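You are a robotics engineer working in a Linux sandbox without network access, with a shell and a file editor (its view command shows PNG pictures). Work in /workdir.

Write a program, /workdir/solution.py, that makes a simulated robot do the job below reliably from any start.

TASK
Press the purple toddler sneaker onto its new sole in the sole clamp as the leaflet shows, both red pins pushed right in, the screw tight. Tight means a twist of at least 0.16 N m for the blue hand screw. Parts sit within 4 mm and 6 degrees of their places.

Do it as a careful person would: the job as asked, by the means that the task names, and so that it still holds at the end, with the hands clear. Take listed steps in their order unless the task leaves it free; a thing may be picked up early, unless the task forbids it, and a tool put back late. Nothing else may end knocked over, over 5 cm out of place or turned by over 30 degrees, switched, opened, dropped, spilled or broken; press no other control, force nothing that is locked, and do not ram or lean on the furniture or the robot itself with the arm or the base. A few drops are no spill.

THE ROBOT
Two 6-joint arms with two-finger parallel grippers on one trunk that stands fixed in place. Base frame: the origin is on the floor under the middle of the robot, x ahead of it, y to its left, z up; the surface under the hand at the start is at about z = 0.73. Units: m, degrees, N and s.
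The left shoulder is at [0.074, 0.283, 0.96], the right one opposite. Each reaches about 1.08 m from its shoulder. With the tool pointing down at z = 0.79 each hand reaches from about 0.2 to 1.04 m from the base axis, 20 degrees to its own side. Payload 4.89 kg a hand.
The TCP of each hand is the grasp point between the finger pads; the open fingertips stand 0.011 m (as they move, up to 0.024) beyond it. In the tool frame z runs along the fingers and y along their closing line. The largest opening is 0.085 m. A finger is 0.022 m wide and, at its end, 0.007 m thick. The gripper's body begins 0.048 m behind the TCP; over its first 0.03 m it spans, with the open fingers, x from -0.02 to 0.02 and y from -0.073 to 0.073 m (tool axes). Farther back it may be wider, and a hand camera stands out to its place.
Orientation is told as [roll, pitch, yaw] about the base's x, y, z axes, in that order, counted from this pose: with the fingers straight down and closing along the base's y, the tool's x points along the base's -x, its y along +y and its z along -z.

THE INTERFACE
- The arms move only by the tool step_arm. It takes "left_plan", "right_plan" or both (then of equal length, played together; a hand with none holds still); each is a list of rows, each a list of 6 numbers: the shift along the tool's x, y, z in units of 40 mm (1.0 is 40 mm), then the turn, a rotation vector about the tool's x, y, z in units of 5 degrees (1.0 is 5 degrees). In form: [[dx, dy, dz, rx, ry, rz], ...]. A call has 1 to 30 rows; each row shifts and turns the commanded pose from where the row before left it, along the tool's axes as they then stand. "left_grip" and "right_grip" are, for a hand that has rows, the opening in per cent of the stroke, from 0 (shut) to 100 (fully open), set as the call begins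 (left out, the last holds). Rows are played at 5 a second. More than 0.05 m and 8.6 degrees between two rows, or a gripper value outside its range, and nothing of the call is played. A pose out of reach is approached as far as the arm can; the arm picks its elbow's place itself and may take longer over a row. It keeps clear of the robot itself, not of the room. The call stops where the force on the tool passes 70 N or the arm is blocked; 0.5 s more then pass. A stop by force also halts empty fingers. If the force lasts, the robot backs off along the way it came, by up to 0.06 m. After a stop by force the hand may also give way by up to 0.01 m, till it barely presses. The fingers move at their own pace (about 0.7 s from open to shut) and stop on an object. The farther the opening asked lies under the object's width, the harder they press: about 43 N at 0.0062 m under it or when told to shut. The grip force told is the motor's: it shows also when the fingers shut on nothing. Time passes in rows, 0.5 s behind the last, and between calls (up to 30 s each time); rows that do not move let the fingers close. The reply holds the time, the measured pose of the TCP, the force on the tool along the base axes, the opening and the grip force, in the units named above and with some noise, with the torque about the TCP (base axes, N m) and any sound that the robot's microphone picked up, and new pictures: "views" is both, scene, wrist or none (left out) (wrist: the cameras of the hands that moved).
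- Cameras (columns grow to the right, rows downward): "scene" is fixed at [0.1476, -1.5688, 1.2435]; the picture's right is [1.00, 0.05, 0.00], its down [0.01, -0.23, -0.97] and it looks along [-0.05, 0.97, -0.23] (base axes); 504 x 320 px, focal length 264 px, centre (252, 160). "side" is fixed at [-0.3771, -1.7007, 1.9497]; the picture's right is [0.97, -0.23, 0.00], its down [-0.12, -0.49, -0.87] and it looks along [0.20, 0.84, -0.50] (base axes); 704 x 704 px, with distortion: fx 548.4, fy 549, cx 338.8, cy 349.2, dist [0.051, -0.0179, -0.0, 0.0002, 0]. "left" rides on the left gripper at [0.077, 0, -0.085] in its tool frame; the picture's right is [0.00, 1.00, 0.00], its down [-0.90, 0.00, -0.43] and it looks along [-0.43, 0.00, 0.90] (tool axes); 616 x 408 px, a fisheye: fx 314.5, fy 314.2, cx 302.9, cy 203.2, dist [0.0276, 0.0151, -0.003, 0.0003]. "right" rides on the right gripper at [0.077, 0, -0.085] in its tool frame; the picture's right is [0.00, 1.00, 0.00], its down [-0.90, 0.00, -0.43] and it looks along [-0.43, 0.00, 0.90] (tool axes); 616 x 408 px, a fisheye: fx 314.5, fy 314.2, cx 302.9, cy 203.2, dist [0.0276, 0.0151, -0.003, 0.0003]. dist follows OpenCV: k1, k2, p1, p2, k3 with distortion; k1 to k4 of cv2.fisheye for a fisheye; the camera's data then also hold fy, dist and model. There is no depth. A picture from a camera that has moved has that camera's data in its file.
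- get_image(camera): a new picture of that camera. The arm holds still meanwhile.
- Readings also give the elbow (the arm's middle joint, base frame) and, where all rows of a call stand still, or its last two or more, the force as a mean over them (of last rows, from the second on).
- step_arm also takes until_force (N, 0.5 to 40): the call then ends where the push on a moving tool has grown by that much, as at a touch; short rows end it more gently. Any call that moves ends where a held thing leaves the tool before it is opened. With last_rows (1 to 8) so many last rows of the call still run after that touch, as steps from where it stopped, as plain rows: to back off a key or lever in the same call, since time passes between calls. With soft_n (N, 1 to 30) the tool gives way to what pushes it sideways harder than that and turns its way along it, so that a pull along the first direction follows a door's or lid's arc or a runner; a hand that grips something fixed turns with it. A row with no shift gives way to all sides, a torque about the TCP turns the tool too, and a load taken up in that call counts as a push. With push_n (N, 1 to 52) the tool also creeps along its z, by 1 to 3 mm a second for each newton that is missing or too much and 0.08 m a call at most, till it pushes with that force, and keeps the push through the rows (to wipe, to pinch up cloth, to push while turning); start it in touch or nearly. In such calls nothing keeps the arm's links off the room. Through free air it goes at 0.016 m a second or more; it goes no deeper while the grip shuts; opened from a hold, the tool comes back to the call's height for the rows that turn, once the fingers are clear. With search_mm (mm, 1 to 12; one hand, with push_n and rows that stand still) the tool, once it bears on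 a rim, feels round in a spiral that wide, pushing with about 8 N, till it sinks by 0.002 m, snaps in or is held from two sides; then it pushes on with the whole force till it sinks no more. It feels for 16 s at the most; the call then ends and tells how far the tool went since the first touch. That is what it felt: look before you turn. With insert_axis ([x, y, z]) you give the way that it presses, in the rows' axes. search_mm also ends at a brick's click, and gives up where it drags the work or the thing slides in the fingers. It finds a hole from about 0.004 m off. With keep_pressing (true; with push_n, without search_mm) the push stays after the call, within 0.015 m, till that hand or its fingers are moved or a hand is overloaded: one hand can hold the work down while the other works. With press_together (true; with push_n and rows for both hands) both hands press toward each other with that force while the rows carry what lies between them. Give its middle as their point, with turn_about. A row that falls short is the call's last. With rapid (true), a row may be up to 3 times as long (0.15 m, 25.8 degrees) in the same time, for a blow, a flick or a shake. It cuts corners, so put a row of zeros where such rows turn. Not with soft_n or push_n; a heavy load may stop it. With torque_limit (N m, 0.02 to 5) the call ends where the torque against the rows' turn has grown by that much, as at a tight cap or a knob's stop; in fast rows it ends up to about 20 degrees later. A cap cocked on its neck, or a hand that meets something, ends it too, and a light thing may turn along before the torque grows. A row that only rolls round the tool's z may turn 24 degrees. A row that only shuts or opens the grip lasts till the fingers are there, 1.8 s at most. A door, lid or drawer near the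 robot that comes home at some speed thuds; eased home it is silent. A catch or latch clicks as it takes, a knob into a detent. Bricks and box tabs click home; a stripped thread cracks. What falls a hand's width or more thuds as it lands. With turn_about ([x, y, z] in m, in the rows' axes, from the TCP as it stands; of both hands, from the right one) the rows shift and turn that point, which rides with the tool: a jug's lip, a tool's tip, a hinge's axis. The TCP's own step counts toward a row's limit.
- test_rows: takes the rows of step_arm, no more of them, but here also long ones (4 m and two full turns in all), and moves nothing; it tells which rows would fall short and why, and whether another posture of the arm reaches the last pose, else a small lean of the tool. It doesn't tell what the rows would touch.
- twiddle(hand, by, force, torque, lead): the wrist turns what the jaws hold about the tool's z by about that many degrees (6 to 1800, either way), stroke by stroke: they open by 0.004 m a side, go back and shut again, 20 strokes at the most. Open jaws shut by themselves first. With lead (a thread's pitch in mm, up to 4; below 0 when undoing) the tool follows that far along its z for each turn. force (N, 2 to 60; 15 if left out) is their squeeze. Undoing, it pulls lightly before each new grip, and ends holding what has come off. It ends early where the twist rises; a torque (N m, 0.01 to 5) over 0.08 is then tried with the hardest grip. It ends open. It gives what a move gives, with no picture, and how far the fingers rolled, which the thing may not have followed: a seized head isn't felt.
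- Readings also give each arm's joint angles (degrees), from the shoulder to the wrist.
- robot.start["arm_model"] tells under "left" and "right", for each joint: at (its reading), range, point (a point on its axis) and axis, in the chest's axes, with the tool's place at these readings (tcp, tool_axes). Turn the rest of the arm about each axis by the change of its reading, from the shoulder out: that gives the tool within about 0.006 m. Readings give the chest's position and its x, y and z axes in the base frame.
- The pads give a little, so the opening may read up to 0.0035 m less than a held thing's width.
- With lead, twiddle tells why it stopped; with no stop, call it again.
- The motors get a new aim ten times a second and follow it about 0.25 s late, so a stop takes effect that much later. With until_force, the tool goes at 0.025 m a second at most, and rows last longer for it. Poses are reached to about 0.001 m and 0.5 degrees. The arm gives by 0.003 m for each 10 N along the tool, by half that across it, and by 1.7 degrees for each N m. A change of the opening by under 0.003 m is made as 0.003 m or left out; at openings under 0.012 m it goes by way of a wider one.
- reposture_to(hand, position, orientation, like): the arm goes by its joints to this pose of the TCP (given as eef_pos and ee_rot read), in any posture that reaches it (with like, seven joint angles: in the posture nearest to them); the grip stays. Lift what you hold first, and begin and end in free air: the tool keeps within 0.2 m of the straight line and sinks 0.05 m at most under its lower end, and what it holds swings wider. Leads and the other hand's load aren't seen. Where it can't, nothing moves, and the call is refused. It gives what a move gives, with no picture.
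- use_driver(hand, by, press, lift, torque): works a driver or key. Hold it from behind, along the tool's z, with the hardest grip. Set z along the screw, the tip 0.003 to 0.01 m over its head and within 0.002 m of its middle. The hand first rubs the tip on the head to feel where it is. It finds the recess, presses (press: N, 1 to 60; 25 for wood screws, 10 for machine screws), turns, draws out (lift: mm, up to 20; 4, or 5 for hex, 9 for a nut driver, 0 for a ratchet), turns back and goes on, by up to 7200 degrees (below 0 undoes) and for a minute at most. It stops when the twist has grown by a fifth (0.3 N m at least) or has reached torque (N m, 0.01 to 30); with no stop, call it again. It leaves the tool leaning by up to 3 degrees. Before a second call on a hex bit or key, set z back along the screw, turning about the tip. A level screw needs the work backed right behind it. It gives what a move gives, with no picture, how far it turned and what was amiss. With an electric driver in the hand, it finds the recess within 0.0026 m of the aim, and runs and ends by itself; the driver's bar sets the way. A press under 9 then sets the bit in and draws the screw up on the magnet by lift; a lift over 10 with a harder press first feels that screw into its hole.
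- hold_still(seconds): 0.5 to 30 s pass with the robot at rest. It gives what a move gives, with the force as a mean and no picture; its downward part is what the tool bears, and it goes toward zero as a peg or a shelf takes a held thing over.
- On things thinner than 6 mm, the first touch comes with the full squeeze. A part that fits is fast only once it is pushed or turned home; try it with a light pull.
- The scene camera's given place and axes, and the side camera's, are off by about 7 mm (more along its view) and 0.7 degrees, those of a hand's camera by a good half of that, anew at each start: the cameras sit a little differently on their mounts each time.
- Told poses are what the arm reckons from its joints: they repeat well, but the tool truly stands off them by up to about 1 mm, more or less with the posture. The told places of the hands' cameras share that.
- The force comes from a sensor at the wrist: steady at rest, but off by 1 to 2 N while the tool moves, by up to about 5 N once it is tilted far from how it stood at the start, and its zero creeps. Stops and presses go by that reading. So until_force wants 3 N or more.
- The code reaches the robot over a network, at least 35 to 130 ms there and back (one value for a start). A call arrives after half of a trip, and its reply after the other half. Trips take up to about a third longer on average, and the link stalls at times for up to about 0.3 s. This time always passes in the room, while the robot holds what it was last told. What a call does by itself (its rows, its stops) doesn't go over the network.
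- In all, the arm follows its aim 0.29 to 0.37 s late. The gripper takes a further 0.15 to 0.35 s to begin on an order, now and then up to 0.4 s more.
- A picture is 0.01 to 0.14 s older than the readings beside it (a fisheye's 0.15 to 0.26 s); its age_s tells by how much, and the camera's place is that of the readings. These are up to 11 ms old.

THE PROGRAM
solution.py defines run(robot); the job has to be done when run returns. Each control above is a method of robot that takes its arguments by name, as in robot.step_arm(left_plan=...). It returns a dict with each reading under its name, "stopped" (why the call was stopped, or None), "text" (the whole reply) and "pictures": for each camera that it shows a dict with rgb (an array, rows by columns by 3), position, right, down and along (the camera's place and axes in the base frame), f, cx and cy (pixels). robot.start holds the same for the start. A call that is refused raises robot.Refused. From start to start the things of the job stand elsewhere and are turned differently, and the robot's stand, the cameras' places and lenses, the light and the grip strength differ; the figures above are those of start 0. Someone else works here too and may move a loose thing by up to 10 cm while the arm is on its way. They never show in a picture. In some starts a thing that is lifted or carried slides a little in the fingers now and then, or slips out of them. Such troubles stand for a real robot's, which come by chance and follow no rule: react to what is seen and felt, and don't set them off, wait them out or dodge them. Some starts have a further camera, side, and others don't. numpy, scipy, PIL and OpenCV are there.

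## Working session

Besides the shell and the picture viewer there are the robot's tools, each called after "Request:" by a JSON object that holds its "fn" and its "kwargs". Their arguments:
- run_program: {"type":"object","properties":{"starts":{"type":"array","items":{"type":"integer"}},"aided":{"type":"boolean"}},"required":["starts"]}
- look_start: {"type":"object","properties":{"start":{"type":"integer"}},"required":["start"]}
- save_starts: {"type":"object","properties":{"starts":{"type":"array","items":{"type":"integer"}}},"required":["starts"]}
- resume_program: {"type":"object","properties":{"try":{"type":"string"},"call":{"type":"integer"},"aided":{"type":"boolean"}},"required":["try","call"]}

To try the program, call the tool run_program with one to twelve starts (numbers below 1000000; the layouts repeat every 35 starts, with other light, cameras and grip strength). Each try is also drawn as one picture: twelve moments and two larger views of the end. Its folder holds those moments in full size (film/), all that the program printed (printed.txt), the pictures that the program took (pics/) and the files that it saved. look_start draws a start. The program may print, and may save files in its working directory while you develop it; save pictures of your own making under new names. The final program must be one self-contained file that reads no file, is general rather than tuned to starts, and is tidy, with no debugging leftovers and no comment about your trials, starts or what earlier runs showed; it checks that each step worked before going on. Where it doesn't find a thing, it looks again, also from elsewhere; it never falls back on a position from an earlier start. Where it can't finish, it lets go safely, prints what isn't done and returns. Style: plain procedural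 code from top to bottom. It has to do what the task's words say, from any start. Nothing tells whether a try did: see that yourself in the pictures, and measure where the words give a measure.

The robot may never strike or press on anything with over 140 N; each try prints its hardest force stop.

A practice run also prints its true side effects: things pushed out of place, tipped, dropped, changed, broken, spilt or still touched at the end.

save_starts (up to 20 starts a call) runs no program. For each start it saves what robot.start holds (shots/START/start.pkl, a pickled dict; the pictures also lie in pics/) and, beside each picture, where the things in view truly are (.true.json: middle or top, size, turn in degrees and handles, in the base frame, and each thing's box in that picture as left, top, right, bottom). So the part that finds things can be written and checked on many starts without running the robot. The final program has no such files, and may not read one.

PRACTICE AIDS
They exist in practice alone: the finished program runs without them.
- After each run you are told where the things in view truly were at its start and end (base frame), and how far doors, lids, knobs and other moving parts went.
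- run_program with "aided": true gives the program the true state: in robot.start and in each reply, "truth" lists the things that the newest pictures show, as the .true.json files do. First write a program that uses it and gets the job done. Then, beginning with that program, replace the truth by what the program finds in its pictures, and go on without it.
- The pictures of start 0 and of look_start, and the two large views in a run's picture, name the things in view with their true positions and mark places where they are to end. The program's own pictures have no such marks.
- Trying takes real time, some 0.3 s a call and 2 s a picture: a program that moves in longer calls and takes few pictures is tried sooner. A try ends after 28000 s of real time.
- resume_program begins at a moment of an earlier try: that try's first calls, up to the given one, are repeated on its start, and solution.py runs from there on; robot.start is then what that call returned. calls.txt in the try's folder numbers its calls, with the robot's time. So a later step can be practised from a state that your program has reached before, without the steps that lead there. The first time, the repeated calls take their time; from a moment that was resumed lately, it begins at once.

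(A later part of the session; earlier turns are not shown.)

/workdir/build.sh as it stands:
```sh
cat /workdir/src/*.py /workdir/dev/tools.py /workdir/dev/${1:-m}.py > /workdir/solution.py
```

```bash
cd /workdir && cat src/60_moves.py
```

```text
# ---------------------------------------------------------------- moving and looking

# Views of the bench: x, y to the hand's own side, height over the bench, yaw and lean.
SURVEY = [(700, 270, 250, 0, -12), (780, 60, 250, 0, 8), (800, 280, 240, 80, 0), (950, 280, 240, 0, 22),
          (820, 230, 240, -80, 0), (940, 280, 230, -150, 22), (700, 200, 200, -150, 0)]


def look(hand):
    play(hand, [], rest=1, views="wrist")
    return make_view(hand, state["reply"]["pictures"][hand])


def slide(hand, pose, pace, **options):
    """A straight move that may touch something; gives why it stopped, if it did."""
    return play(hand, straight(state["aim"][hand], pose, pace), **options)


def fly(hand, poses, width=None):
    """A move through free air, which has to arrive."""
    for _ in range(3):
        if play(hand, poses, width):
            raise Setback(state["reply"]["stopped"])
        off = max(apart(tool_now(hand), poses[-1]))
        state["aim"][hand] = between(poses[-1], tool_now(hand), 0.25 if off < 2 else 1)
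        if off < 2:
            return
        poses = straight(tool_now(hand), poses[-1], 8)
    raise Setback("the %s hand did not get where it was sent" % hand)


def move(hand, pose, pace=10.0):
    if joints_for(hand, pose, bend=0) is None:
        raise Setback("the %s hand cannot reach that far" % hand)
    fly(hand, straight(state["aim"][hand], pose, pace))


def travel(hand, pose, width=None):
    """Takes a hand, and what it holds, round the other arm and the things on the bench to a pose."""
    name, goal = load.get("hand") == hand and load["name"], joints_for(hand, pose, bend=6)
    carried = apply(load["pose"], shape_of(name)["cloud"][::2]) if name else None
    way = goal is not None and route(hand, joints_now(hand), goal, max(opening(hand), width or 0),
                                     obstacles(name, more=arm_cloud(other_hand(hand))), carried)
    if not way:
        raise Setback("there is no free way for the %s hand" % hand)
    fly(hand, swing(hand, way, 22 if name else 32), width)


def park(hand):
    pose = pointing_down(520, SIDE[hand] * 480, state["bench"] + 290)
    if max(apart(tool_now(hand), pose)) > 10:
        travel(hand, pose)


def survey(hand):
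    park(other_hand(hand))
    views = []
    for x, y, height, yaw, lean in SURVEY:
        travel(hand, pointing_down(x, SIDE[hand] * y, state["bench"] + height, -SIDE[hand] * yaw, lean), OPEN)
        views.append(look(hand))
    return views


def whole_bench():
    y = world["clamp"][1, 3] if "clamp" in world else 0
    return (560, 1220), (y - 450, y + 620), (0, 360)


def learn_the_bench():
    """Calibrates the cameras and finds the clamp, the parts and what else stands in the way."""
    views = survey("right") + survey("left")
    calibrate(views)
    state["model view"] = {view["hand"]: view for view in views}
    state["hue"] = {hand: bench_hue([view for view in views if view["hand"] == hand]) for hand in HANDS}
    for name in ("clamp", "leaflet", "stand", "brush", *PLACES):
        score, pose = search(name, views, whole_bench()[:2] + ((-150, -30) if name == "leaflet" else (0, 360),))
        note("found", name, score)
        if score > (0.22 if name in PLACES else 0.13):
            world[name] = pose
    if "clamp" not in world:
        raise Setback("the clamp was not found")


def views_of(point):
    """Pictures of a place from three sides."""
    hand, views = HANDS[int(point[1] < 0)], []
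    park(other_hand(hand))
    for yaw in sorted((-100, 0, 100), reverse=bool(SIDE[hand] * joints_now(hand)[5] > 0)):
        poses = [pointing_down(*point[:2], state["bench"], yaw, lean) @ shift(0, 0, -distance)
                 for lean in (0, 15, 30, 45) for distance in (220, 180, 280)]
        for pose in [pose for pose in poses if room(hand, joints_for(hand, pose), OPEN, obstacles()) > 20][:1]:
            travel(hand, pose, OPEN)
            views.append(look(hand))
    return views


def find(name):
    """Looks for a thing round the place where it was last seen, then all over the bench."""
    last, score = world.pop(name, None), 0.0
    if last is not None:
        score, pose = search_thoroughly(name, views_of(last[:3, 3]), around(last[:3, 3], 180))
    if score < 0.27:
        score, pose = search_thoroughly(name, survey("right") + survey("left"), whole_bench())
    note("find", name, score, None if pose is None else (*pose[:3, 3], *rotvec(pose)), tru(name))
    if score < 0.22:
        raise Setback("the %s was not found" % name)
    world[name] = pose


def watch(hand, points):
    """Points the free hand's camera at these points, from where it sees most of them."""
    other, options = other_hand(hand), []
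    things, model = obstacles(more=arm_cloud(other, 25)), state["model view"][hand]
    for distance, aside, lean in itertools.product((170, 220, 280, 350), (30, 40, 50, 60, 70), (25, 40, 55)):
        pose = shift(*points.mean(0)) @ turn(z=-SIDE[hand] * aside) @ pointing_down(0, 0, 0, 0, lean) @ shift(z=-distance)
        if room(hand, joints_for(hand, pose), OPEN, things) > 20:
            view = {**model, "told": pose @ inverse(model["tools"][hand][0]) @ model["told"],
                    "tools": {hand: (pose, OPEN), other: (tool_now(other), opening(other))}}
            seen = in_sight(view, points, {"clamp": world["clamp"]}).mean()
            options.append((seen ** 2 * (150 + aside + lean) / (distance + 100), pose))
    if not options:
        raise Setback("the %s hand has no place to watch from" % hand)
    travel(hand, best_of(options)[1], OPEN)


def both_views(name):
    """A picture from each hand, with the camera's place corrected by what this part goes into."""
    anchor, views = "beam" if name == "screw" else "clamp", [look(hand) for hand in HANDS]
    for view in views:
        seen, agreement = fit(anchor, world[anchor], [view], (1.2, 1.2, 1.2, 0.15, 0.15, 0.2))
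        if agreement > 0.3:
            view["told"] = world[anchor] @ inverse(seen) @ view["told"]
    return views


# ---------------------------------------------------------------- taking and putting

def squashed(tool, share):
    """What squeezing to this share of its width does to a soft thing between the fingers."""
    return tool @ np.diag([1, share, 1, 1]) @ inverse(tool)


def holding():
    return opening(load["hand"]) > load["asked"] + 0.8


def follow_load(views, sinks=(0, 4, 8, 13), shares=None, spread=(3, 1.5, 3, 1.5, 4, 2)):
    """Sees how the load lies in the fingers; it may have sunk in them since the last look."""
    name, tool = load["name"], tool_now(load["hand"])
    if not holding():
        raise Setback("the %s is not in the fingers" % name)
    pads, fits = tool @ shift(z=finger_reach(load["width"]) - 6), []
    for sink, share in itertools.product(sinks, shares or [load["share"]]):
        pose, agreement = fit(name, squashed(tool, share) @ nudged(world[name], (0, 0, -sink)), views, spread, pads)
        fits.append((agreement * colour_share(name, pose, views)[1], share, pose))
    score, load["share"], pose = best_of(fits)
    pose = squashed(tool, 1 / load["share"]) @ pose
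    note("  load", score, load["share"], diff(world[name], pose), opening(load["hand"]))
    if score < 0.15:
        raise Setback("the %s cannot be made out in the fingers" % name)
    world[name], load["pose"] = pose, inverse(tool) @ pose


def tool_for(pose):
    """The tool pose that puts the load at this pose."""
    return pose @ inverse(load["pose"])


def check_before_taking(name, view):
    """Makes sure that the thing and its neighbours are still where they were seen; gives its exact pose."""
    for other in PLACES:
        if other in world and other != name and not in_place(other) and apart(world[other], world[name])[0] < 220:
            seen, share = colour_share(other, world[other], [view])
            if seen > 0.6 and share < 0.3:
                score, pose = search(other, [view], around(world[other][:3, 3], 130))
                note("neighbour", other, seen, share, score)
                if score > 0.3:
                    world[other] = pose
    score, pose = judged(name, world[name], [view], ON_BENCH)
    rival, elsewhere = search(name, [view], around(pose[:3, 3], 120))
    note("pick", name, view["hand"], score, diff(world[name], pose), rival, tru(name))
    if score < 0.17 or (rival > score + 0.03 and 6 < apart(middle(name, pose), middle(name, elsewhere))[0]):
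        raise Setback("the %s is no longer where it was" % name)
    return pose


def pick(name, plan):
    """Takes a thing and lifts it a little."""
    hand, width, spread = plan["hand"], plan["width"], plan["width"] + plan["gap"]
    park(other_hand(hand))
    hover = inverse(world[name]) @ way_out(hand, world[name] @ plan["take"], spread, obstacles())[1]
    travel(hand, world[name] @ hover, spread)
    pose = world[name] = check_before_taking(name, look(hand))
    if room(hand, joints_for(hand, pose @ plan["take"], bend=6), spread, obstacles(name)) < 0.3:
        raise Setback("there is no room for the fingers beside the %s" % name)
    move(hand, pose @ hover)
    if slide(hand, pose @ plan["take"], 4, until_force=6):
        state["failed grips"].append(plan["grip"])
        slide(hand, pose @ hover, 6)
        raise Setback("the fingers met something beside the %s" % name)
    asked = width - (9 if name == "pad" else 12)
    play(hand, [], asked, rest=6)
    note("  shut", width, opening(hand), state["reply"][hand + "_finger_force"], force(hand))
    load.update(name=name, hand=hand, pose=inverse(plan["grip"]), width=width, asked=asked, share=1.0, plan=plan, origin=pose)
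    world[name], share = tool_now(hand) @ load["pose"], opening(hand) / width
    follow_load([look(hand)], [0], [share - 0.02, share, share + 0.02] if name in SOFT else None, (1.5, 1.5, 0.5, 1, 1, 2))
    lift(hand, 30)


def lift(hand, height):
    poses = [nudged(state["aim"][hand], (-back * height, 0, height)) for back in (0, 0.15, 0.3, 0.6)]
    move(hand, next((pose for pose in poses if joints_for(hand, pose, bend=6) is not None), poses[-1]), 6)


def let_go():
    """Opens the fingers and draws them away from the thing."""
    hand, name, width = load["hand"], load["name"], load["width"] + GAPS[0]
    if room(hand, joints_now(hand), width, obstacles(name)) < 1:
        width = load["width"] + GAPS[-1]
    load.clear()
    play(hand, [], width, rest=5)
    away = way_out(hand, state["aim"][hand], width, obstacles())[1]
    move(hand, state["aim"][hand] @ shift(z=-30) if away is None else away, 8)


def lay_down(spot):
    """Puts the load on the bench."""
    hand = load["hand"]
    travel(hand, tool_for(nudged(spot, (0, 0, 30))))
    lower(tool_for(spot))
    let_go()


def lower(end):
    """Lowers the load till it bears on something."""
    hand = load["hand"]
    if not slide(hand, nudged(end, (0, 0, 4)), 2.5, until_force=5):
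        slide(hand, nudged(end, (0, 0, -4)), 0.8, until_force=3)


def ease_in(end, along):
    """Lowers the beam into its pockets, working it to and fro where its ends pass the end walls."""
    hand = load["hand"]
    if not slide(hand, nudged(end, (0, 0, 16)), 2.5, until_force=6):
        play(hand, [nudged(end, 2 * np.sin(row * np.pi / 4) * along + (0, 0, 15.5 - 0.4 * row)) for row in range(17)])
        lower(end)


def push_in(end, inward):
    """Feeds a pin into its hole, and on till its head meets the post."""
    hand = load["hand"]
    if not slide(hand, nudged(end, -43 * inward), 1.5, until_force=6) and not slide(hand, end, 2.5, until_force=38):
        note("  friction", force(hand), tool_now(hand)[:3, 3] - end[:3, 3])
        slide(hand, nudged(end, 14 * inward), 0.8, until_force=12)


def insert(goal, way):
    """Brings the load to its goal along the way, under the eye of the other hand, and lets go only once it is there."""
    name, hand, along = load["name"], load["hand"], world["clamp"][:3, 0]
    travel(hand, tool_for(nudged(goal, way + 12 * unit(way))))
    watch(other_hand(hand), np.concatenate([some_points(name, nudged(goal, share * way)) for share in (0, 1)]))
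    follow_load(both_views(name))
    move(hand, tool_for(nudged(goal, way)))
    for aside in (0, 0, -1, 1, -2, 2):
        follow_load(both_views(name))
        end = tool_for(nudged(goal, aside * along))
        move(hand, nudged(end, way))
        if kind_of(name) == "pin":
            push_in(end, -unit(way))
        elif name == "beam":
            ease_in(end, along)
        else:
            lower(end)
        note("  down", bool(state["reply"]["stopped"]), tool_now(hand)[:3, 3] - end[:3, 3], force(hand))
        follow_load(both_views(name))
        off = (middle(name, world[name]) - middle(name, goal))[:3, 3]
        note("  seated", diff(goal, world[name]))
        if off @ unit(way) < {"pin": 28, "screw": 12}.get(kind_of(name), 3.5) and length(np.cross(off, unit(way))) < 2.5:
            let_go()
            return inspect(name, goal)
        slide(hand, nudged(end, way), 4)
    state["failed grips"].append(load["plan"]["grip"])
    raise Setback("the %s does not go in" % name)


def inspect(name, goal):
    """Sees where a part has come to rest."""
    views = both_views(name)
    score, pose = best_of(judged(name, guess, views, (2, 2, 2, 2, 2, 2)) for guess in (goal, world[name]))
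    note("  after", score, diff(goal, pose), tru(name))
    if score < 0.2:
        raise Setback("the %s is not where it was put" % name)
    world[name] = pose
```

```bash
cd /workdir && cat src/70_job.py dev/tools.py dev/m.py dev/env.py
```

```text
# ---------------------------------------------------------------- the job

# Where each part goes, in the clamp's frame (x to the toe, y away from the robot), and from where it comes in.
PIN_PLACES = [shift(x, -18.4, 135.5) @ turn(z=90) @ turn(x=flip) for x in (-120.5, 120.5) for flip in (0, 180)]
PLACES = {"pad": ([shift(z=16)], (0, 0, 42)),
          "sole": ([shift(z=26)], (0, 0, 32)),
          "sneaker": ([shift(z=36.5)], (0, 0, 22)),
          "block": ([shift(-41, 0, 79) @ turn(z=yaw) @ turn(x=flip) @ shift(z=-35)
                     for yaw in (0, 180) for flip in (0, 180)], (0, 0, 62)),
          "beam": ([shift(z=124.5)], (0, 0, 38)),
          "first pin": (PIN_PLACES, (0, -58, 0)),
          "second pin": (PIN_PLACES, (0, -58, 0)),
          "screw": ([shift(-41, 0, 196) @ turn(z=yaw) for yaw in range(0, 360, 30)], (0, 0, 35))}
SCREW_HOME = 180.5  # the height of the handle once the screw is down
PITCH = 4.0
TWIST = 0.26  # N m


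def goals_of(name):
    goals = [world["clamp"] @ place for place in PLACES[name][0]]
    return [goal for goal in goals if not is_twin(name, goal)]


def nearest_goal(name):
    return min(goals_of(name), key=lambda goal: sum(apart(middle(name, goal), middle(name, world[name]))))


def in_place(name):
    """Whether a part sits in the clamp; a pin may still stand out of its hole, and the screw may be loose."""
    if name not in world:
        return False
    off = inverse(middle(name, nearest_goal(name))) @ middle(name, world[name])
    if kind_of(name) == "pin":
        return abs(off[0, 3]) < 30 and length(off[1:3, 3]) < 3 and length(rotvec(off)) < 5
    if name == "screw":
        return length(off[:2, 3]) < 3 and -20 < off[2, 3] < 4 and off[2, 2] > 0.99
    return length(off[:2, 3]) < 3 and abs(off[2, 3]) < 3.5 and length(rotvec(off)) < 4.5


def recover():
    """Gets both hands empty and clear of the things after a setback."""
    if load:
        hand, width = load["hand"], load["width"]
        play(hand, [], rest=4)
        if holding():
            lay_down(load["origin"])
        else:
            load.clear()
            play(hand, [], width + GAPS[-1], rest=4)
            lift(hand, 50)
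    for hand in HANDS:
        if room(hand, joints_now(hand), opening(hand), obstacles()) < 3:
            slide(hand, nudged(state["aim"][hand] @ shift(z=-25), (0, 0, 20)), 4, until_force=15)


def put_in(name):
    """Puts a part in its place, by way of a free spot if no grip takes it there at once."""
    way, doubt, state["failed grips"] = world["clamp"][:3, :3] @ PLACES[name][1], name not in world, []
    for _ in range(12):
        try:
            if doubt:
                recover()
                find(name)
            if in_place(name):
                return
            doubt, takes = True, takes_of(name, world[name])
            direct = best_transfer(name, world[name], takes, goals_of(name), way)
            plan = direct or best_detour(name, takes, goals_of(name), way)
            if not plan:
                raise Setback("no grip reaches the %s" % name)
            note("plan", name, bool(direct), plan["cost"], plan["gap"], (world[name] @ plan["take"])[:3, 2], (plan["goal"] @ plan["grip"])[:3, 2])
            pick(name, plan)
            if direct:
                insert(plan["goal"], way)
                doubt = not in_place(name)
            else:
                lay_down(plan["goal"])
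        except Setback as setback:
            print("Setback:", setback)
    raise Setback("the %s could not be put in its place" % name)


def push_home(name):
    """Pushes a pin that still stands out with the shut fingers."""
    goal, inward = nearest_goal(name), world["clamp"][:3, 1]
    hand = HANDS[int(goal[1, 3] < world["clamp"][1, 3])]
    for _ in range(4):
        gap = (goal[:3, 3] - world[name][:3, 3]) @ inward
        if gap < 1.2:
            return
        end = pointing_down(*goal[:3, 3] - 18 * inward, 0, 30) @ shift(11, 0, -finger_reach(0))
        start = nudged(end, -(gap + 15) * inward)
        park(other_hand(hand))
        travel(hand, start, 0)
        watch(other_hand(hand), some_points(name, goal))
        slide(hand, end, 2, until_force=38)
        slide(hand, nudged(end, 15 * inward), 0.8, until_force=20)
        note("  pushed", gap, tool_now(hand)[:3, 3] - end[:3, 3], force(hand))
        world[name] = nudged(goal, (tool_now(hand)[:3, 3] - end[:3, 3]) @ inward * inward)
        slide(hand, start, 5)
        inspect(name, goal)
    raise Setback("the %s does not go right in" % name)


def twist(hand):
    return state["reply"][hand + "_ft_torque"][2]


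def over_handle(hand, height, lean=0.5):
    """The tool pose across the ends of the screw's handle that leaves the wrist the longest turn."""
    yaw = np.degrees(np.arctan2(world["screw"][1, 0], world["screw"][0, 0]))
    poses = [pointing_down(*world["screw"][:3, 3] + (0, 0, height), yaw + flip, lean) for flip in (0, 180)]
    options = [(SIDE[hand] * joints[5], pose) for pose in poses for joints in [joints_for(hand, pose, bend=6)] if joints is not None]
    if not options:
        raise Setback("the screw is out of reach")
    return best_of(options)[1]


def stroke(hand):
    """Grips the handle and turns it on; gives whether the screw has become tight."""
    play(hand, [], rest=2)
    zero, start = twist(hand), state["aim"][hand]
    play(hand, [], 40, rest=6)
    if opening(hand) < 50:
        raise Setback("the fingers missed the screw's handle")
    if play(hand, [start @ shift(z=PITCH * angle / 360) @ turn(z=angle) for angle in range(5, 146, 5)], torque_limit=0.14):
        for _ in range(7):
            if twist(hand) - zero < TWIST:
                play(hand, [state["aim"][hand] @ turn(z=3)], rest=1)
                note("    step", twist(hand) - zero)
    tight, angle = twist(hand) - zero >= TWIST, rotvec(inverse(start) @ tool_now(hand))[2]
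    note("  stroke", angle, twist(hand) - zero, force(hand))
    play(hand, [], 72, rest=5)
    left = world["screw"][2, 3] - world["clamp"][2, 3] - SCREW_HOME
    world["screw"] = nudged(world["screw"], (0, 0, -min(left, PITCH * angle / 360)), (0, 0, -angle))
    return tight


def tighten():
    """Turns the screw down, stroke by stroke, till it is tight, and sees that it has gone all the way."""
    hand = HANDS[int(world["screw"][1, 3] < 0)]
    park(other_hand(hand))
    grip = over_handle(hand, -4)
    travel(hand, nudged(grip, (0, 0, 50), (0, -10, 0)), 72)
    move(hand, grip, 5)
    watch(other_hand(hand), some_points("screw", world["screw"]))
    for _ in range(24):
        tight = stroke(hand)
        if tight:
            break
        fly(hand, swing(hand, [joints_now(hand), joints_for(hand, over_handle(hand, -4), bend=6)], 20))
    move(hand, nudged(state["aim"][hand], (0, 0, 55), (0, -10, 0)), 6)
    inspect("screw", world["screw"])
    if not tight or world["screw"][2, 3] - world["clamp"][2, 3] > SCREW_HOME + 3:
        raise Setback("the screw is not tight")


def run(robot):
    state.update({"robot": robot, "reply": robot.start, "bench": 730.0, "mount": {hand: np.eye(4) for hand in HANDS},
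                  "arm": {hand: measure_arm(robot.start, hand) for hand in HANDS}})
    state["aim"] = {hand: tool_now(hand) for hand in HANDS}
    try:
        learn_the_bench()
        for name in PLACES:
            snap(name)
            put_in(name)
            if kind_of(name) == "pin":
                push_home(name)
        snap("tighten")
        tighten()
        print("Done: the sneaker is pressed onto its sole, both pins are in and the screw is tight.")
    except (Setback, robot.Refused) as setback:
        print("Not done:", setback)
    try:
        recover()
        for hand in HANDS:
            park(hand)
    except (Setback, robot.Refused) as setback:
        print("The hands are not clear:", setback)
import pickle
np.set_printoptions(precision=2, suppress=True, linewidth=200)
LOG=[]; NOTES=[]; CALLS=[0]
def diff(a,b):
    d=inverse(a)@b; return np.r_[d[:3,3],rotvec(d)]
def note(*a):
    f=lambda x: '%.2f'%x if isinstance(x,(float,np.floating)) else str(np.array(x)) if isinstance(x,tuple) else str(x)
    NOTES.append('[c%d v%d] '%(CALLS[0],len(LOG)-1)+' '.join(f(x) for x in a))
_look=look
def look(hand):
    v=_look(hand)
    LOG.append(({k:(x if k!='rgb' else cv2.imencode('.png',x)[1]) for k,x in v.items() if k!='smooth'},dict(world),dict(load),state['reply'].get('truth')))
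    return v
class Counted:
    def __init__(s,r): s.r=r; s.start=r.start; s.Refused=r.Refused
    def __getattr__(s,k):
        def f(**a):
            out=getattr(s.r,k)(**a); CALLS[0]+=1
            t=[l for l in out['text'].split('\n') if any(w in l.lower() for w in('sound','short','reach','heard'))]
            if t: note('TEXT',' / '.join(t)[:300])
            return out
        return f
SNAP={}
def snap(label):
    SNAP[CALLS[0]]=pickle.dumps(({k:v for k,v in state.items() if k not in('robot','reply')},world)); note('SNAP',label)
def restore(robot,folder,call):
    s,w=pickle.loads(pickle.load(open(folder+'/snap.pkl','rb'))[call]); state.update(s,robot=robot,reply=robot.start); world.update(w); CALLS[0]=call; state['aim']={h:tool_now(h) for h in HANDS}
def finish():
    pickle.dump((LOG,{k:state.get(k) for k in('mount','bench','hue')}),open('log.pkl','wb')); pickle.dump(SNAP,open('snap.pkl','wb'))
    open('notes.txt','w').write('\n'.join(NOTES)+'\n')
KIND={'shaped foam pad':'pad','small white sole':'sole','purple toddler sneaker':'sneaker','wooden pressing block':'block','cross beam':'beam','red lock pin':'pin','blue hand screw':'screw'}
def tru(name):
    return [(np.array(t['centre'])*1000,t.get('yaw'),t.get('tilt')) for t in state['reply'].get('truth') or [] if KIND.get(t['name'])==kind_of(name)]
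_run=run; _print=print
def print(*a):
    note('PRINT',*a)
    if not a[0].startswith('Setback'): _print(*a)
def run(robot):
    try: _run(Counted(robot))
    except Exception as e:
        import traceback; note(traceback.format_exc()); _print('CRASH',e)
    finish()
import glob, pickle, sys, time; sys.path.insert(0,"/workdir/dev")
for _f in sorted(glob.glob('/workdir/src/*.py')): exec(compile(open(_f).read(), _f, 'exec'))
from util import sheet
np.set_printoptions(precision=2, suppress=True, linewidth=170)
_s=pickle.load(open('/workdir/shots/0/start.pkl','rb'))
def reset():
    state.clear(); world.clear()
    state.update(reply=_s, arm={h: measure_arm(_s, h) for h in HANDS}, fingers={h: np.eye(4) for h in HANDS}, mount={h: np.eye(4) for h in HANDS}, bench=730.0, held={}, done=[], heading={}); state['failed grips']=[]
def load_survey(d):
    reset()
    log,tr=pickle.load(open(d+'/log.pkl','rb')); V=[]
    for h,T,w,p in log:
        v=make_view(h,p); v['tools']={h:(T,w)}; V.append(v)
    return V,list({(t['name'],tuple(t['centre'])):t for t in tr}.values())
SUR=sorted(glob.glob('/workdir/runs/006_*'),key=lambda d:int(d.split('start')[1]))
def load_q3():
    reset(); V=[]
    for i,p in enumerate(pickle.load(open('/workdir/dev/Q3.pkl','rb'))):
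        h='right' if i<38 else 'left'
        v=make_view(h,p); C=shift(77,0,-85); C[:3,:3]=np.array([[0,1,0],[-.9026,0,-.4305],[-.4305,0,.9026]]).T
        v['tools']={h:(v['told']@inverse(C),85)}; V.append(v)
    return V
LYING=shift(z=8.8)@turn(y=-97)
def true_pose(kind,c,yaw,z=730):
    T=shift(1000*c[0],1000*c[1],z)@turn(z=yaw)
    if kind=='pin': return T@turn(z=90)@shift(-14.5,0,9)
    if kind=='screw': return T@turn(z=90)@shift(-29.3)@LYING
    return T
W3={'clamp':true_pose('',(.86,-.02),-90),'stand':true_pose('',(.89,-.325),-90),'pad':true_pose('',(0.744,0.345),-176),'sole':true_pose('',(0.885,0.213),170),
 'sneaker':true_pose('',(0.767,-0.262),86),'block':true_pose('',(0.656,-0.277),-164),'beam':true_pose('',(0.701,-0.034),-137),
 'first pin':true_pose('pin',(0.662,0.188),-140),'second pin':true_pose('pin',(0.662,-0.205),45),'screw':true_pose('screw',(0.854,-0.412),-169)}
def crop(view,pts,size=460,gamma=0.6,dots=None,pad=12):
    """zoomed crop around 3D points with dots [(points,colour)]"""
    px=project(view,pts); lo=np.maximum(px.min(0)-pad,0); hi=np.minimum(px.max(0)+pad,[615,407])
    if (hi-lo).min()<20: return None
    s=size/(hi-lo).max(); M=np.array([[s,0,-lo[0]*s],[0,s,-lo[1]*s]])
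    im=cv2.warpAffine(view['rgb'][:,:,::-1],M,tuple(((hi-lo)*s).astype(int).tolist()),flags=cv2.INTER_CUBIC)
    im=(255*(im/255.)**gamma).astype(np.uint8)
    for P,c in dots or []:
        for p in ((project(view,P) if P.shape[1]==3 else P)-lo)*s: cv2.circle(im,(int(p[0]*16),int(p[1]*16)),12,c,-1,cv2.LINE_AA,4)
    return im
def best_views(V,name,n,part=None,pose=None):
    P=apply(world[name] if pose is None else pose,shape_of(name)['cloud'] if part is None else part); sc=[]
    for i,v in enumerate(V):
        s=in_sight(v,P[::5],{}); sc.append(s.mean()**2/length(camera(v)[:3,3]-P.mean(0)))
    return [i for i in np.argsort(sc)[::-1][:n] if sc[i]>0]
def show(V,name,n=8,size=620,part=None,pose=None):
    pose=world[name] if pose is None else pose
    P=apply(pose,shape_of(name)['cloud'] if part is None else part); ims=[]
    for i in best_views(V,name,n,part,pose):
        e,_=visible_edges(V[i],name,pose,1200)
        im=crop(V[i],P,size,dots=[(e,(0,255,0))],gamma=0.6)
        if im is not None: cv2.putText(im,str(i),(3,14),0,0.5,(0,0,255)); ims.append(im)
    return ims
def diff(a,b):
    d=inverse(a)@b; return np.r_[d[:3,3],rotvec(d)]
KIND={'shaped foam pad':'pad','small white sole':'sole','purple toddler sneaker':'sneaker','wooden pressing block':'block','cross beam':'beam','red lock pin':'pin','blue hand screw':'screw','press leaflet':'leaflet','small polishing brush':'brush'}
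def true_world(tr,start,z=730):
    sh={13:-50,1:50,5:50,24:50,21:100}.get(start%35,0)/1000
    W={'clamp':true_pose('',(.86,-.02+sh),-90,z),'stand':true_pose('',(.89,-.325+sh),-90,z)}
    for t in tr:
        k=KIND.get(t['name'])
        if k:
            P=true_pose(k,t['centre'],t['yaw'],z)
            if k=='screw' and t['tilt']<20: P=true_pose('',t['centre'],t['yaw']+90,z)@shift(z=66)
            W[k if k!='pin' else ('second pin' if 'first pin' in W else 'first pin')]=P
    return W
import os
def cal_survey(d):
    V,tr=load_survey(d); f=d+'/cal.pkl'
    if not os.path.exists(f):
        calibrate(V); pickle.dump((state['mount'],state['bench']),open(f,'wb'))
    state['mount'],state['bench']=pickle.load(open(f,'rb'))
    return V,true_world(tr,int(d.split('start')[1]),state['bench'])
def load_run(d):
    reset(); L,st=pickle.load(open(glob.glob('/workdir/runs/'+d+'*')[0]+'/log.pkl','rb')); state.update(st); V=[]
    for v,w,h,t in L:
        v['rgb']=cv2.imdecode(v['rgb'],1); v['smooth']=cv2.GaussianBlur(v['rgb'].astype(np.float32),(0,0),0.7); v.update(world=w,held=h,truth=t); v['tools']=v.get('tools') or {v['hand']:(v['tool'],v['width'])}; V.append(v)
    return V
def overlay(v,W=None,names=None,gamma=0.7,label=''):
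    world.clear(); world.update(W or v['world']); im=(255*(v['rgb'][:,:,::-1]/255.)**gamma).astype(np.uint8).copy()
    for n in (names if names is not None else world):
        if n in world:
            for p in project(v,visible_edges(v,n,world[n],400)[0]): cv2.circle(im,(int(p[0]*16),int(p[1]*16)),8,(0,255,0),-1,cv2.LINE_AA,4)
    cv2.putText(im,label,(3,14),0,0.5,(0,0,255)); return im
```

View /workdir/start0/pics/000_side.png

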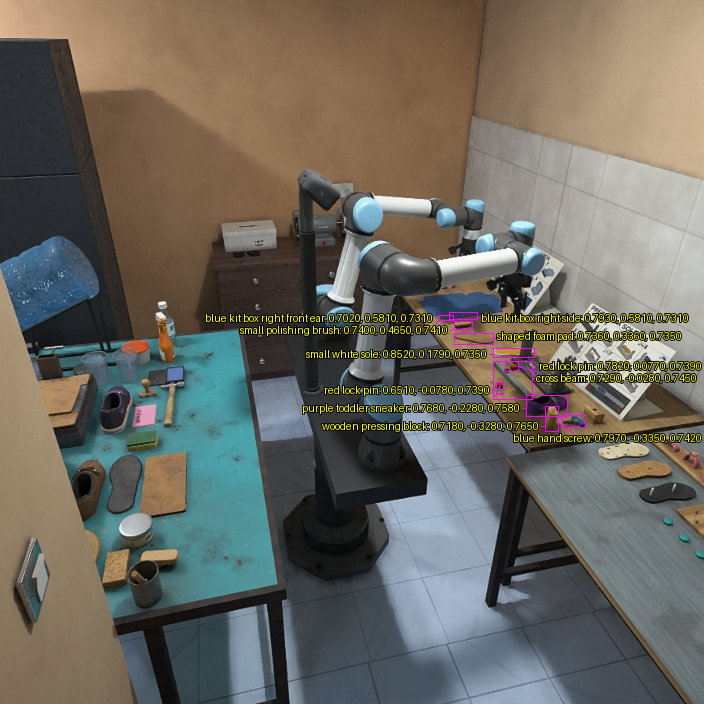

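```bash
cd /workdir && sh build.sh && python -c "import ast;ast.parse(open('solution.py').read())" && ls runs | tail -8 && ls v | head -50
```

```text
011_start10
012_start10
013_start10
014_start10
015_start3
016_start3
017_start3
018_start3
a.png
b.png
c.png
o00.png
o01.png
o02.png
o03.png
o04.png
o05.png
o06.png
o07.png
o08.png
o09.png
o10.png
o11.png
o12.png
o13.png
o14.png
o15.png
o16.png
o17.png
o18.png
o19.png
o20.png
o21.png
o22.png
o23.png
o24.png
o25.png
o26.png
o27.png
o28.png
o29.png
o30.png
o31.png
o32.png
o33.png
o34.png
o35.png
r0.png
r1.png
r2.png
r3.png
r33.png
r34.png
r35.png
r36.png
r4.png
r5.png
r6.png
```

Request:
{"fn": "run_program", "kwargs": {"starts": [2,4,7,9], "aided": true}}

```text
start 2: the program ran to its end; ended at 329 s after 134 calls; force stops 0; side effects: sp block is still touched; picture: runs/019_start2/film.png
truly, at the start (base frame, m): shaped foam pad middle [0.653, 0.272, 0.735], turned -88.0 degrees; small white sole middle [0.796, 0.223, 0.735], turned 3.0 degrees; purple toddler sneaker middle [0.764, -0.235, 0.758], turned 11.0 degrees; wooden pressing block middle [0.94, -0.138, 0.765], turned -61.0 degrees; cross beam middle [0.742, -0.037, 0.745], turned -83.0 degrees; red lock pin middle [0.647, 0.099, 0.739], turned -140.0 degrees; red lock pin middle [0.654, -0.098, 0.739], turned -145.0 degrees; blue hand screw middle [0.932, -0.311, 0.742], turned 178.0 degrees
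truly, at the end (base frame, m): shaped foam pad middle [0.861, -0.019, 0.751], turned -91.0 degrees; small white sole middle [0.861, -0.02, 0.761], turned -90.0 degrees; purple toddler sneaker middle [0.86, -0.021, 0.794], turned -91.0 degrees; wooden pressing block middle [0.943, -0.136, 0.797], turned -61.0 degrees; cross beam middle [0.742, -0.037, 0.745], turned -83.0 degrees; red lock pin middle [0.647, 0.099, 0.739], turned -140.0 degrees; red lock pin middle [0.654, -0.098, 0.739], turned -145.0 degrees; blue hand screw middle [0.932, -0.311, 0.742], turned 178.0 degrees; press leaflet middle [1.101, 0.04, 0.863], turned -92.0 degrees; small polishing brush middle [0.74, 0.465, 0.741], turned 0.0 degrees; blue kit box right front ear middle [0.702, 0.581, 0.731], turned to -0.0 degrees (shut 90.0, open 0.0); left cream footbed middle [0.875, -0.51, 0.734], turned 0.0 degrees; blue kit box inner wall middle [0.653, 0.7, 0.731], turned to 0.0 degrees (shut 90.0, open 0.0); blue kit box wall top middle [0.678, 0.7, 0.731], turned to -0.0 degrees (shut 90.0, open 0.0); pink flower strap middle [1.035, -0.525, 0.755], turned 0.0 degrees; blue kit box front wall middle [0.704, 0.7, 0.731], turned to -0.0 degrees (shut 90.0, open 0.0)
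truly, parts that move: blue kit box right front ear turns from 90 (shut) to 0 (open) degrees: -0 at the start, -0 to -0 on the way, -0 at the end; blue kit box inner wall turns from 90 (shut) to 0 (open) degrees: 0 at the start, 0 to 0 on the way, 0 at the end; blue kit box wall top turns from 90 (shut) to 0 (open) degrees: -0 at the start, -0 to -0 on the way, -0 at the end; blue kit box front wall turns from 90 (shut) to 0 (open) degrees: -0 at the start, -0 to -0 on the way, -0 at the end; blue kit box right side turns from 90 (shut) to 0 (open) degrees: 0 at the start, 0 to 0 on the way, 0 at the end; blue kit box right back ear turns from 90 (shut) to 0 (open) degrees: 0 at the start, 0 to 0 on the way, 0 at the end; blue kit box right lid wing turns from 90 (shut) to 0 (open) degrees: 0 at the start, 0 to 0 on the way, 0 at the end
Not done: the block could not be put in its place
The hands are not clear: there is no free way for the right hand

start 4: the program ran to its end; ended at 769 s after 300 calls; force stops 0; side effects: none; picture: runs/019_start4/film.png
truly, at the start (base frame, m): shaped foam pad middle [0.86, 0.323, 0.735], turned 27.0 degrees; small white sole middle [0.838, 0.182, 0.735], turned 13.0 degrees; purple toddler sneaker middle [0.826, -0.303, 0.758], turned -85.0 degrees; wooden pressing block middle [0.767, -0.147, 0.765], turned 128.0 degrees; cross beam middle [0.682, -0.021, 0.745], turned 78.0 degrees; red lock pin middle [0.669, 0.186, 0.739], turned -53.0 degrees; red lock pin middle [0.702, -0.274, 0.739], turned -78.0 degrees; blue hand screw middle [0.955, -0.336, 0.742], turned 116.0 degrees; small polishing brush middle [0.74, 0.465, 0.741], turned 0.0 degrees
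truly, at the end (base frame, m): shaped foam pad middle [0.86, -0.021, 0.751], turned -91.0 degrees; small white sole middle [0.86, -0.02, 0.761], turned -90.0 degrees; purple toddler sneaker middle [0.86, -0.019, 0.794], turned -92.0 degrees; wooden pressing block middle [0.86, 0.02, 0.809], turned -89.0 degrees; cross beam middle [0.86, -0.02, 0.869], turned -90.0 degrees; red lock pin middle [0.856, 0.1, 0.865], turned -90.0 degrees; red lock pin middle [0.855, -0.14, 0.865], turned -90.0 degrees; blue hand screw middle [0.86, 0.021, 0.881], turned 96.0 degrees; small polishing brush middle [0.74, 0.465, 0.741], turned 0.0 degrees; blue kit box inner wall middle [0.653, 0.7, 0.731], turned to 0.0 degrees (shut 90.0, open 0.0); blue kit box right side middle [0.793, 0.581, 0.731], turned to 0.0 degrees (shut 90.0, open 0.0)
truly, parts that move: blue kit box right front ear turns from 90 (shut) to 0 (open) degrees: -0 at the start, -0 to -0 on the way, -0 at the end; blue kit box inner wall turns from 90 (shut) to 0 (open) degrees: 0 at the start, 0 to 0 on the way, 0 at the end; blue kit box wall top turns from 90 (shut) to 0 (open) degrees: -0 at the start, -0 to -0 on the way, -0 at the end; blue kit box front wall turns from 90 (shut) to 0 (open) degrees: -0 at the start, -0 to -0 on the way, -0 at the end; blue kit box right side turns from 90 (shut) to 0 (open) degrees: 0 at the start, 0 to 0 on the way, 0 at the end; blue kit box right back ear turns from 90 (shut) to 0 (open) degrees: 0 at the start, 0 to 0 on the way, 0 at the end; blue kit box right lid wing turns from 90 (shut) to 0 (open) degrees: 0 at the start, 0 to 0 on the way, 0 at the end; blue kit box back wall turns from 90 (shut) to 0 (open) degrees: -0 at the start, -0 to -0 on the way, -0 at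 the end
Done: the sneaker is pressed onto its sole, both pins are in and the screw is tight.

start 7: the program ran to its end; ended at 844 s after 324 calls; force stops 0; side effects: none; picture: runs/019_start7/film.png
truly, at the start (base frame, m): shaped foam pad middle [0.848, 0.365, 0.735], turned 17.0 degrees; small white sole middle [0.783, 0.191, 0.735], turned 8.0 degrees; purple toddler sneaker middle [0.722, -0.163, 0.758], turned 85.0 degrees; wooden pressing block middle [0.716, -0.299, 0.765], turned 14.0 degrees; cross beam middle [0.96, 0.12, 0.745], turned -99.0 degrees; red lock pin middle [0.736, 0.007, 0.739], turned -113.0 degrees; red lock pin middle [0.632, -0.196, 0.739], turned -151.0 degrees; blue hand screw middle [0.979, -0.31, 0.742], turned -109.0 degrees; small polishing brush middle [0.74, 0.465, 0.741], turned 0.0 degrees; blue kit box right front ear middle [0.702, 0.581, 0.731], turned to -0.0 degrees (shut 90.0, open 0.0)
truly, at the end (base frame, m): shaped foam pad middle [0.86, -0.02, 0.751], turned -91.0 degrees; small white sole middle [0.861, -0.02, 0.761], turned -90.0 degrees; purple toddler sneaker middle [0.861, -0.021, 0.794], turned -91.0 degrees; wooden pressing block middle [0.858, 0.019, 0.809], turned 91.0 degrees; cross beam middle [0.86, -0.02, 0.869], turned -90.0 degrees; red lock pin middle [0.856, 0.1, 0.865], turned -90.0 degrees; red lock pin middle [0.855, -0.14, 0.865], turned -90.0 degrees; blue hand screw middle [0.86, 0.021, 0.881], turned 101.0 degrees; small polishing brush middle [0.74, 0.465, 0.741], turned 0.0 degrees; blue kit box right front ear middle [0.702, 0.581, 0.731], turned to -0.0 degrees (shut 90.0, open 0.0); blue kit box inner wall middle [0.653, 0.7, 0.731], turned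 to 0.0 degrees (shut 90.0, open 0.0); blue kit box front wall middle [0.704, 0.7, 0.731], turned to -0.0 degrees (shut 90.0, open 0.0); blue kit box right side middle [0.793, 0.581, 0.731], turned to 0.0 degrees (shut 90.0, open 0.0)
truly, parts that move: blue kit box right front ear turns from 90 (shut) to 0 (open) degrees: -0 at the start, -0 to -0 on the way, -0 at the end; blue kit box inner wall turns from 90 (shut) to 0 (open) degrees: 0 at the start, 0 to 0 on the way, 0 at the end; blue kit box wall top turns from 90 (shut) to 0 (open) degrees: -0 at the start, -0 to -0 on the way, -0 at the end; blue kit box front wall turns from 90 (shut) to 0 (open) degrees: -0 at the start, -0 to -0 on the way, -0 at the end; blue kit box right side turns from 90 (shut) to 0 (open) degrees: 0 at the start, 0 to 0 on the way, 0 at the end; blue kit box right back ear turns from 90 (shut) to 0 (open) degrees: 0 at the start, 0 to 0 on the way, 0 at the end; blue kit box right lid wing turns from 90 (shut) to 0 (open) degrees: 0 at the start, 0 to 0 on the way, 0 at the end; blue kit box back wall turns from 90 (shut) to 0 (open) degrees: -0 at the start, -0 to -0 on the way, -0 at the end
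Done: the sneaker is pressed onto its sole, both pins are in and the screw is tight.

start 9: the program ran to its end; ended at 772 s after 299 calls; force stops 0; side effects: none; picture: runs/019_start9/film.png
truly, at the start (base frame, m): shaped foam pad middle [0.76, 0.336, 0.735], turned 14.0 degrees; small white sole middle [0.791, 0.193, 0.735], turned -1.0 degrees; purple toddler sneaker middle [0.699, -0.256, 0.758], turned -140.0 degrees; wooden pressing block middle [0.885, -0.215, 0.765], turned 111.0 degrees; cross beam middle [0.712, 0.01, 0.745], turned -92.0 degrees; red lock pin middle [0.644, 0.079, 0.739], turned -115.0 degrees; red lock pin middle [0.645, -0.087, 0.739], turned -41.0 degrees; blue hand screw middle [0.831, -0.398, 0.742], turned -177.0 degrees; small polishing brush middle [0.74, 0.465, 0.741], turned 0.0 degrees
truly, at the end (base frame, m): shaped foam pad middle [0.861, -0.02, 0.751], turned -90.0 degrees; small white sole middle [0.86, -0.02, 0.761], turned -90.0 degrees; purple toddler sneaker middle [0.861, -0.022, 0.794], turned -91.0 degrees; wooden pressing block middle [0.86, 0.021, 0.809], turned 91.0 degrees; cross beam middle [0.86, -0.021, 0.869], turned -90.0 degrees; red lock pin middle [0.856, 0.099, 0.865], turned -90.0 degrees; red lock pin middle [0.855, -0.141, 0.865], turned -90.0 degrees; blue hand screw middle [0.86, 0.02, 0.881], turned 98.0 degrees; small polishing brush middle [0.74, 0.465, 0.741], turned 0.0 degrees; blue kit box right front ear middle [0.702, 0.581, 0.731], turned to -0.0 degrees (shut 90.0, open 0.0); blue kit box inner wall middle [0.653, 0.7, 0.731], turned to 0.0 degrees (shut 90.0, open 0.0); blue kit box wall top middle [0.678, 0.7, 0.731], turned to -0.0 degrees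 (shut 90.0, open 0.0); blue kit box front wall middle [0.704, 0.7, 0.731], turned to -0.0 degrees (shut 90.0, open 0.0); blue kit box right side middle [0.793, 0.581, 0.731], turned to 0.0 degrees (shut 90.0, open 0.0)
truly, parts that move: blue kit box right front ear turns from 90 (shut) to 0 (open) degrees: -0 at the start, -0 to -0 on the way, -0 at the end; blue kit box inner wall turns from 90 (shut) to 0 (open) degrees: 0 at the start, 0 to 0 on the way, 0 at the end; blue kit box wall top turns from 90 (shut) to 0 (open) degrees: -0 at the start, -0 to -0 on the way, -0 at the end; blue kit box front wall turns from 90 (shut) to 0 (open) degrees: -0 at the start, -0 to -0 on the way, -0 at the end; blue kit box right side turns from 90 (shut) to 0 (open) degrees: 0 at the start, 0 to 0 on the way, 0 at the end; blue kit box right back ear turns from 90 (shut) to 0 (open) degrees: 0 at the start, 0 to 0 on the way, 0 at the end; blue kit box right lid wing turns from 90 (shut) to 0 (open) degrees: 0 at the start, 0 to 0 on the way, 0 at the end
Done: the sneaker is pressed onto its sole, both pins are in and the screw is tight.
```

```bash
cd /workdir && cut -c1-220 runs/019_start2/notes.txt
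```

```text
[c30 v13] found clamp 0.44
[c30 v13] found leaflet 0.41
[c30 v13] found stand 0.24
[c30 v13] found brush 0.33
[c30 v13] found pad 0.49
[c30 v13] found sole 0.57
[c30 v13] found sneaker 0.39
[c30 v13] found block 0.46
[c30 v13] found beam 0.51
[c30 v13] found first pin 0.46
[c30 v13] found second pin 0.42
[c30 v13] found screw 0.33
[c30 v13] SNAP pad
[c30 v13] plan pad True 2.29 12.00 [ 0.  0. -1.] [ 0.  0. -1.]
[c32 v14] pick pad left 0.37 [-0.24 -0.47  0.    0.    0.   -0.27] 0.37 [(array([653., 272., 735.]), -88.0, 0)]
[c35 v14]   shut 52 45.30 6.60 [-0.73 -0.02  2.5 ]
[c36 v15]   load 0.42 0.85 [-0.16 -0.53 -0.1  -0.07 -0.2   0.92] 45.30
[c41 v17]   load 0.46 0.85 [ 0.56  0.93 -2.26  1.12  0.52  0.56] 45.30
[c44 v19]   load 0.44 0.85 [ 0.35 -0.17  0.11 -0.03 -0.04 -0.14] 45.30
[c47 v19]   down True [-0.67 -0.34  0.17] [-0.7  0.6  0.6]
[c49 v21]   load 0.46 0.85 [-0.03 -0.19  0.21  1.19 -0.12 -0.58] 45.30
[c49 v21]   seated [ 0.28 -0.96  0.37  1.19 -0.09 -0.46]
[c53 v23]   after 0.52 [ 0.1  -0.38  0.3   0.23  0.2  -1.01] [(array([860., -19., 751.]), -91.0, 0)]
[c53 v23] SNAP sole
[c53 v23] plan sole True 3.23 12.00 [-0. -0. -1.] [ 0.  0. -1.]
[c58 v24] pick sole left 0.31 [-0.43 -0.79  0.    0.    0.   -0.07] 0.31 [(array([796., 223., 735.]), 3.0, 0)]
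[c61 v24]   shut 52 49.70 33.00 [-0.36  0.04  1.37]
[c62 v25]   load 0.51 0.98 [ 0.33 -0.43 -0.64 -0.21  0.43 -0.61] 49.70
[c68 v27]   load 0.34 0.98 [ 0.11 -0.07  0.02 -0.9  -0.29  0.07] 49.70
[c71 v29]   load 0.38 0.98 [-0.01  0.34 -0.38 -0.23 -0.06  0.01] 49.70
[c74 v29]   down True [-0.29  0.41 -0.1 ] [ 0.2 -0.3  0.2]
[c76 v31]   load 0.41 0.98 [ 0.18 -0.27  0.   -1.26 -0.08  0.02] 49.70
[c76 v31]   seated [-0.15 -0.76 -0.03 -1.21 -0.23 -0.31]
[c80 v33]   after 0.43 [ 0.18  0.43  0.69 -0.1  -0.02  0.27] [(array([861., -20., 761.]), -90.0, 0)]
[c80 v33] SNAP sneaker
[c80 v33] plan sneaker True 0.30 12.00 [-0.34 -0.06 -0.94] [ 0.01  0.34 -0.94]
[c84 v34] pick sneaker right 0.01 [-2.91  4.9   0.    0.    0.    0.48] 0.37 [(array([ 827., -247.,  758.]), 13.0, 0)]
[c84 v34] PRINT Setback: the sneaker is no longer where it was
[c90 v37] find sneaker 0.44 [ 826.88 -246.77  732.21   -0.19    0.98   13.61] [(array([ 827., -247.,  758.]), 13.0, 0)]
[c90 v37] plan sneaker True 0.31 12.00 [-0.35 -0.07 -0.93] [ 0.01  0.34 -0.94]
[c92 v38] pick sneaker right 0.40 [ 0.29  0.98  0.01 -0.   -0.    0.05] 0.38 [(array([ 827., -247.,  758.]), 13.0, 0)]
[c95 v38]   shut 56 49.70 20.00 [-0.31 -1.54  1.71]
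[c96 v39]   load 0.36 0.89 [-0.08 -1.06 -0.34  0.34 -0.71  0.49] 49.70
[c102 v41]   load 0.38 0.89 [-0.37  0.22 -0.78 -0.1   0.51  0.23] 49.70
[c105 v43]   load 0.35 0.89 [ 0.14  0.13 -0.16 -0.36 -0.08  0.29] 49.70
[c108 v43]   down True [ 0.32 -0.51  1.01] [ 0.  -0.3  1.1]
[c110 v45]   load 0.34 0.89 [-0.77  0.16 -0.56  0.29  1.3  -0.4 ] 49.70
[c110 v45]   seated [-0.22  0.3   0.61  0.38  1.41 -0.37]
[c114 v47]   after 0.37 [ 0.5  -0.1   1.18 -0.01  0.48 -0.41] [(array([860., -21., 794.]), -91.0, 0)]
[c114 v47] SNAP block
[c114 v47] plan block True 4.67 12.00 [-0.05  0.36 -0.93] [ 0.    0.34 -0.94]
[c117 v48] pick block right 0.46 [ 0.02 -0.07  0.    0.    0.   -0.71] 0.46 [(array([ 940., -138.,  765.]), -61.0, 0)]
[c120 v48]   shut 27 27.10 41.10 [-0.33 -0.7   1.11]
[c121 v49]   load 0.35 1.00 [-0.88  0.46  0.41  0.09  0.43 -0.08] 27.10
[c122 v49] PRINT Setback: there is no free way for the right hand
[c123 v49] PRINT Setback: there is no free way for the right hand
[c124 v49] PRINT Setback: there is no free way for the right hand
[c125 v49] PRINT Setback: there is no free way for the right hand
[c126 v49] PRINT Setback: there is no free way for the right hand
[c127 v49] PRINT Setback: there is no free way for the right hand
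[c128 v49] PRINT Setback: there is no free way for the right hand
[c129 v49] PRINT Setback: there is no free way for the right hand
[c130 v49] PRINT Setback: there is no free way for the right hand
[c131 v49] PRINT Setback: there is no free way for the right hand
[c132 v49] PRINT Setback: there is no free way for the right hand
[c133 v49] PRINT Setback: there is no free way for the right hand
[c133 v49] PRINT Not done: the block could not be put in its place
[c134 v49] PRINT The hands are not clear: there is no free way for the right hand
```

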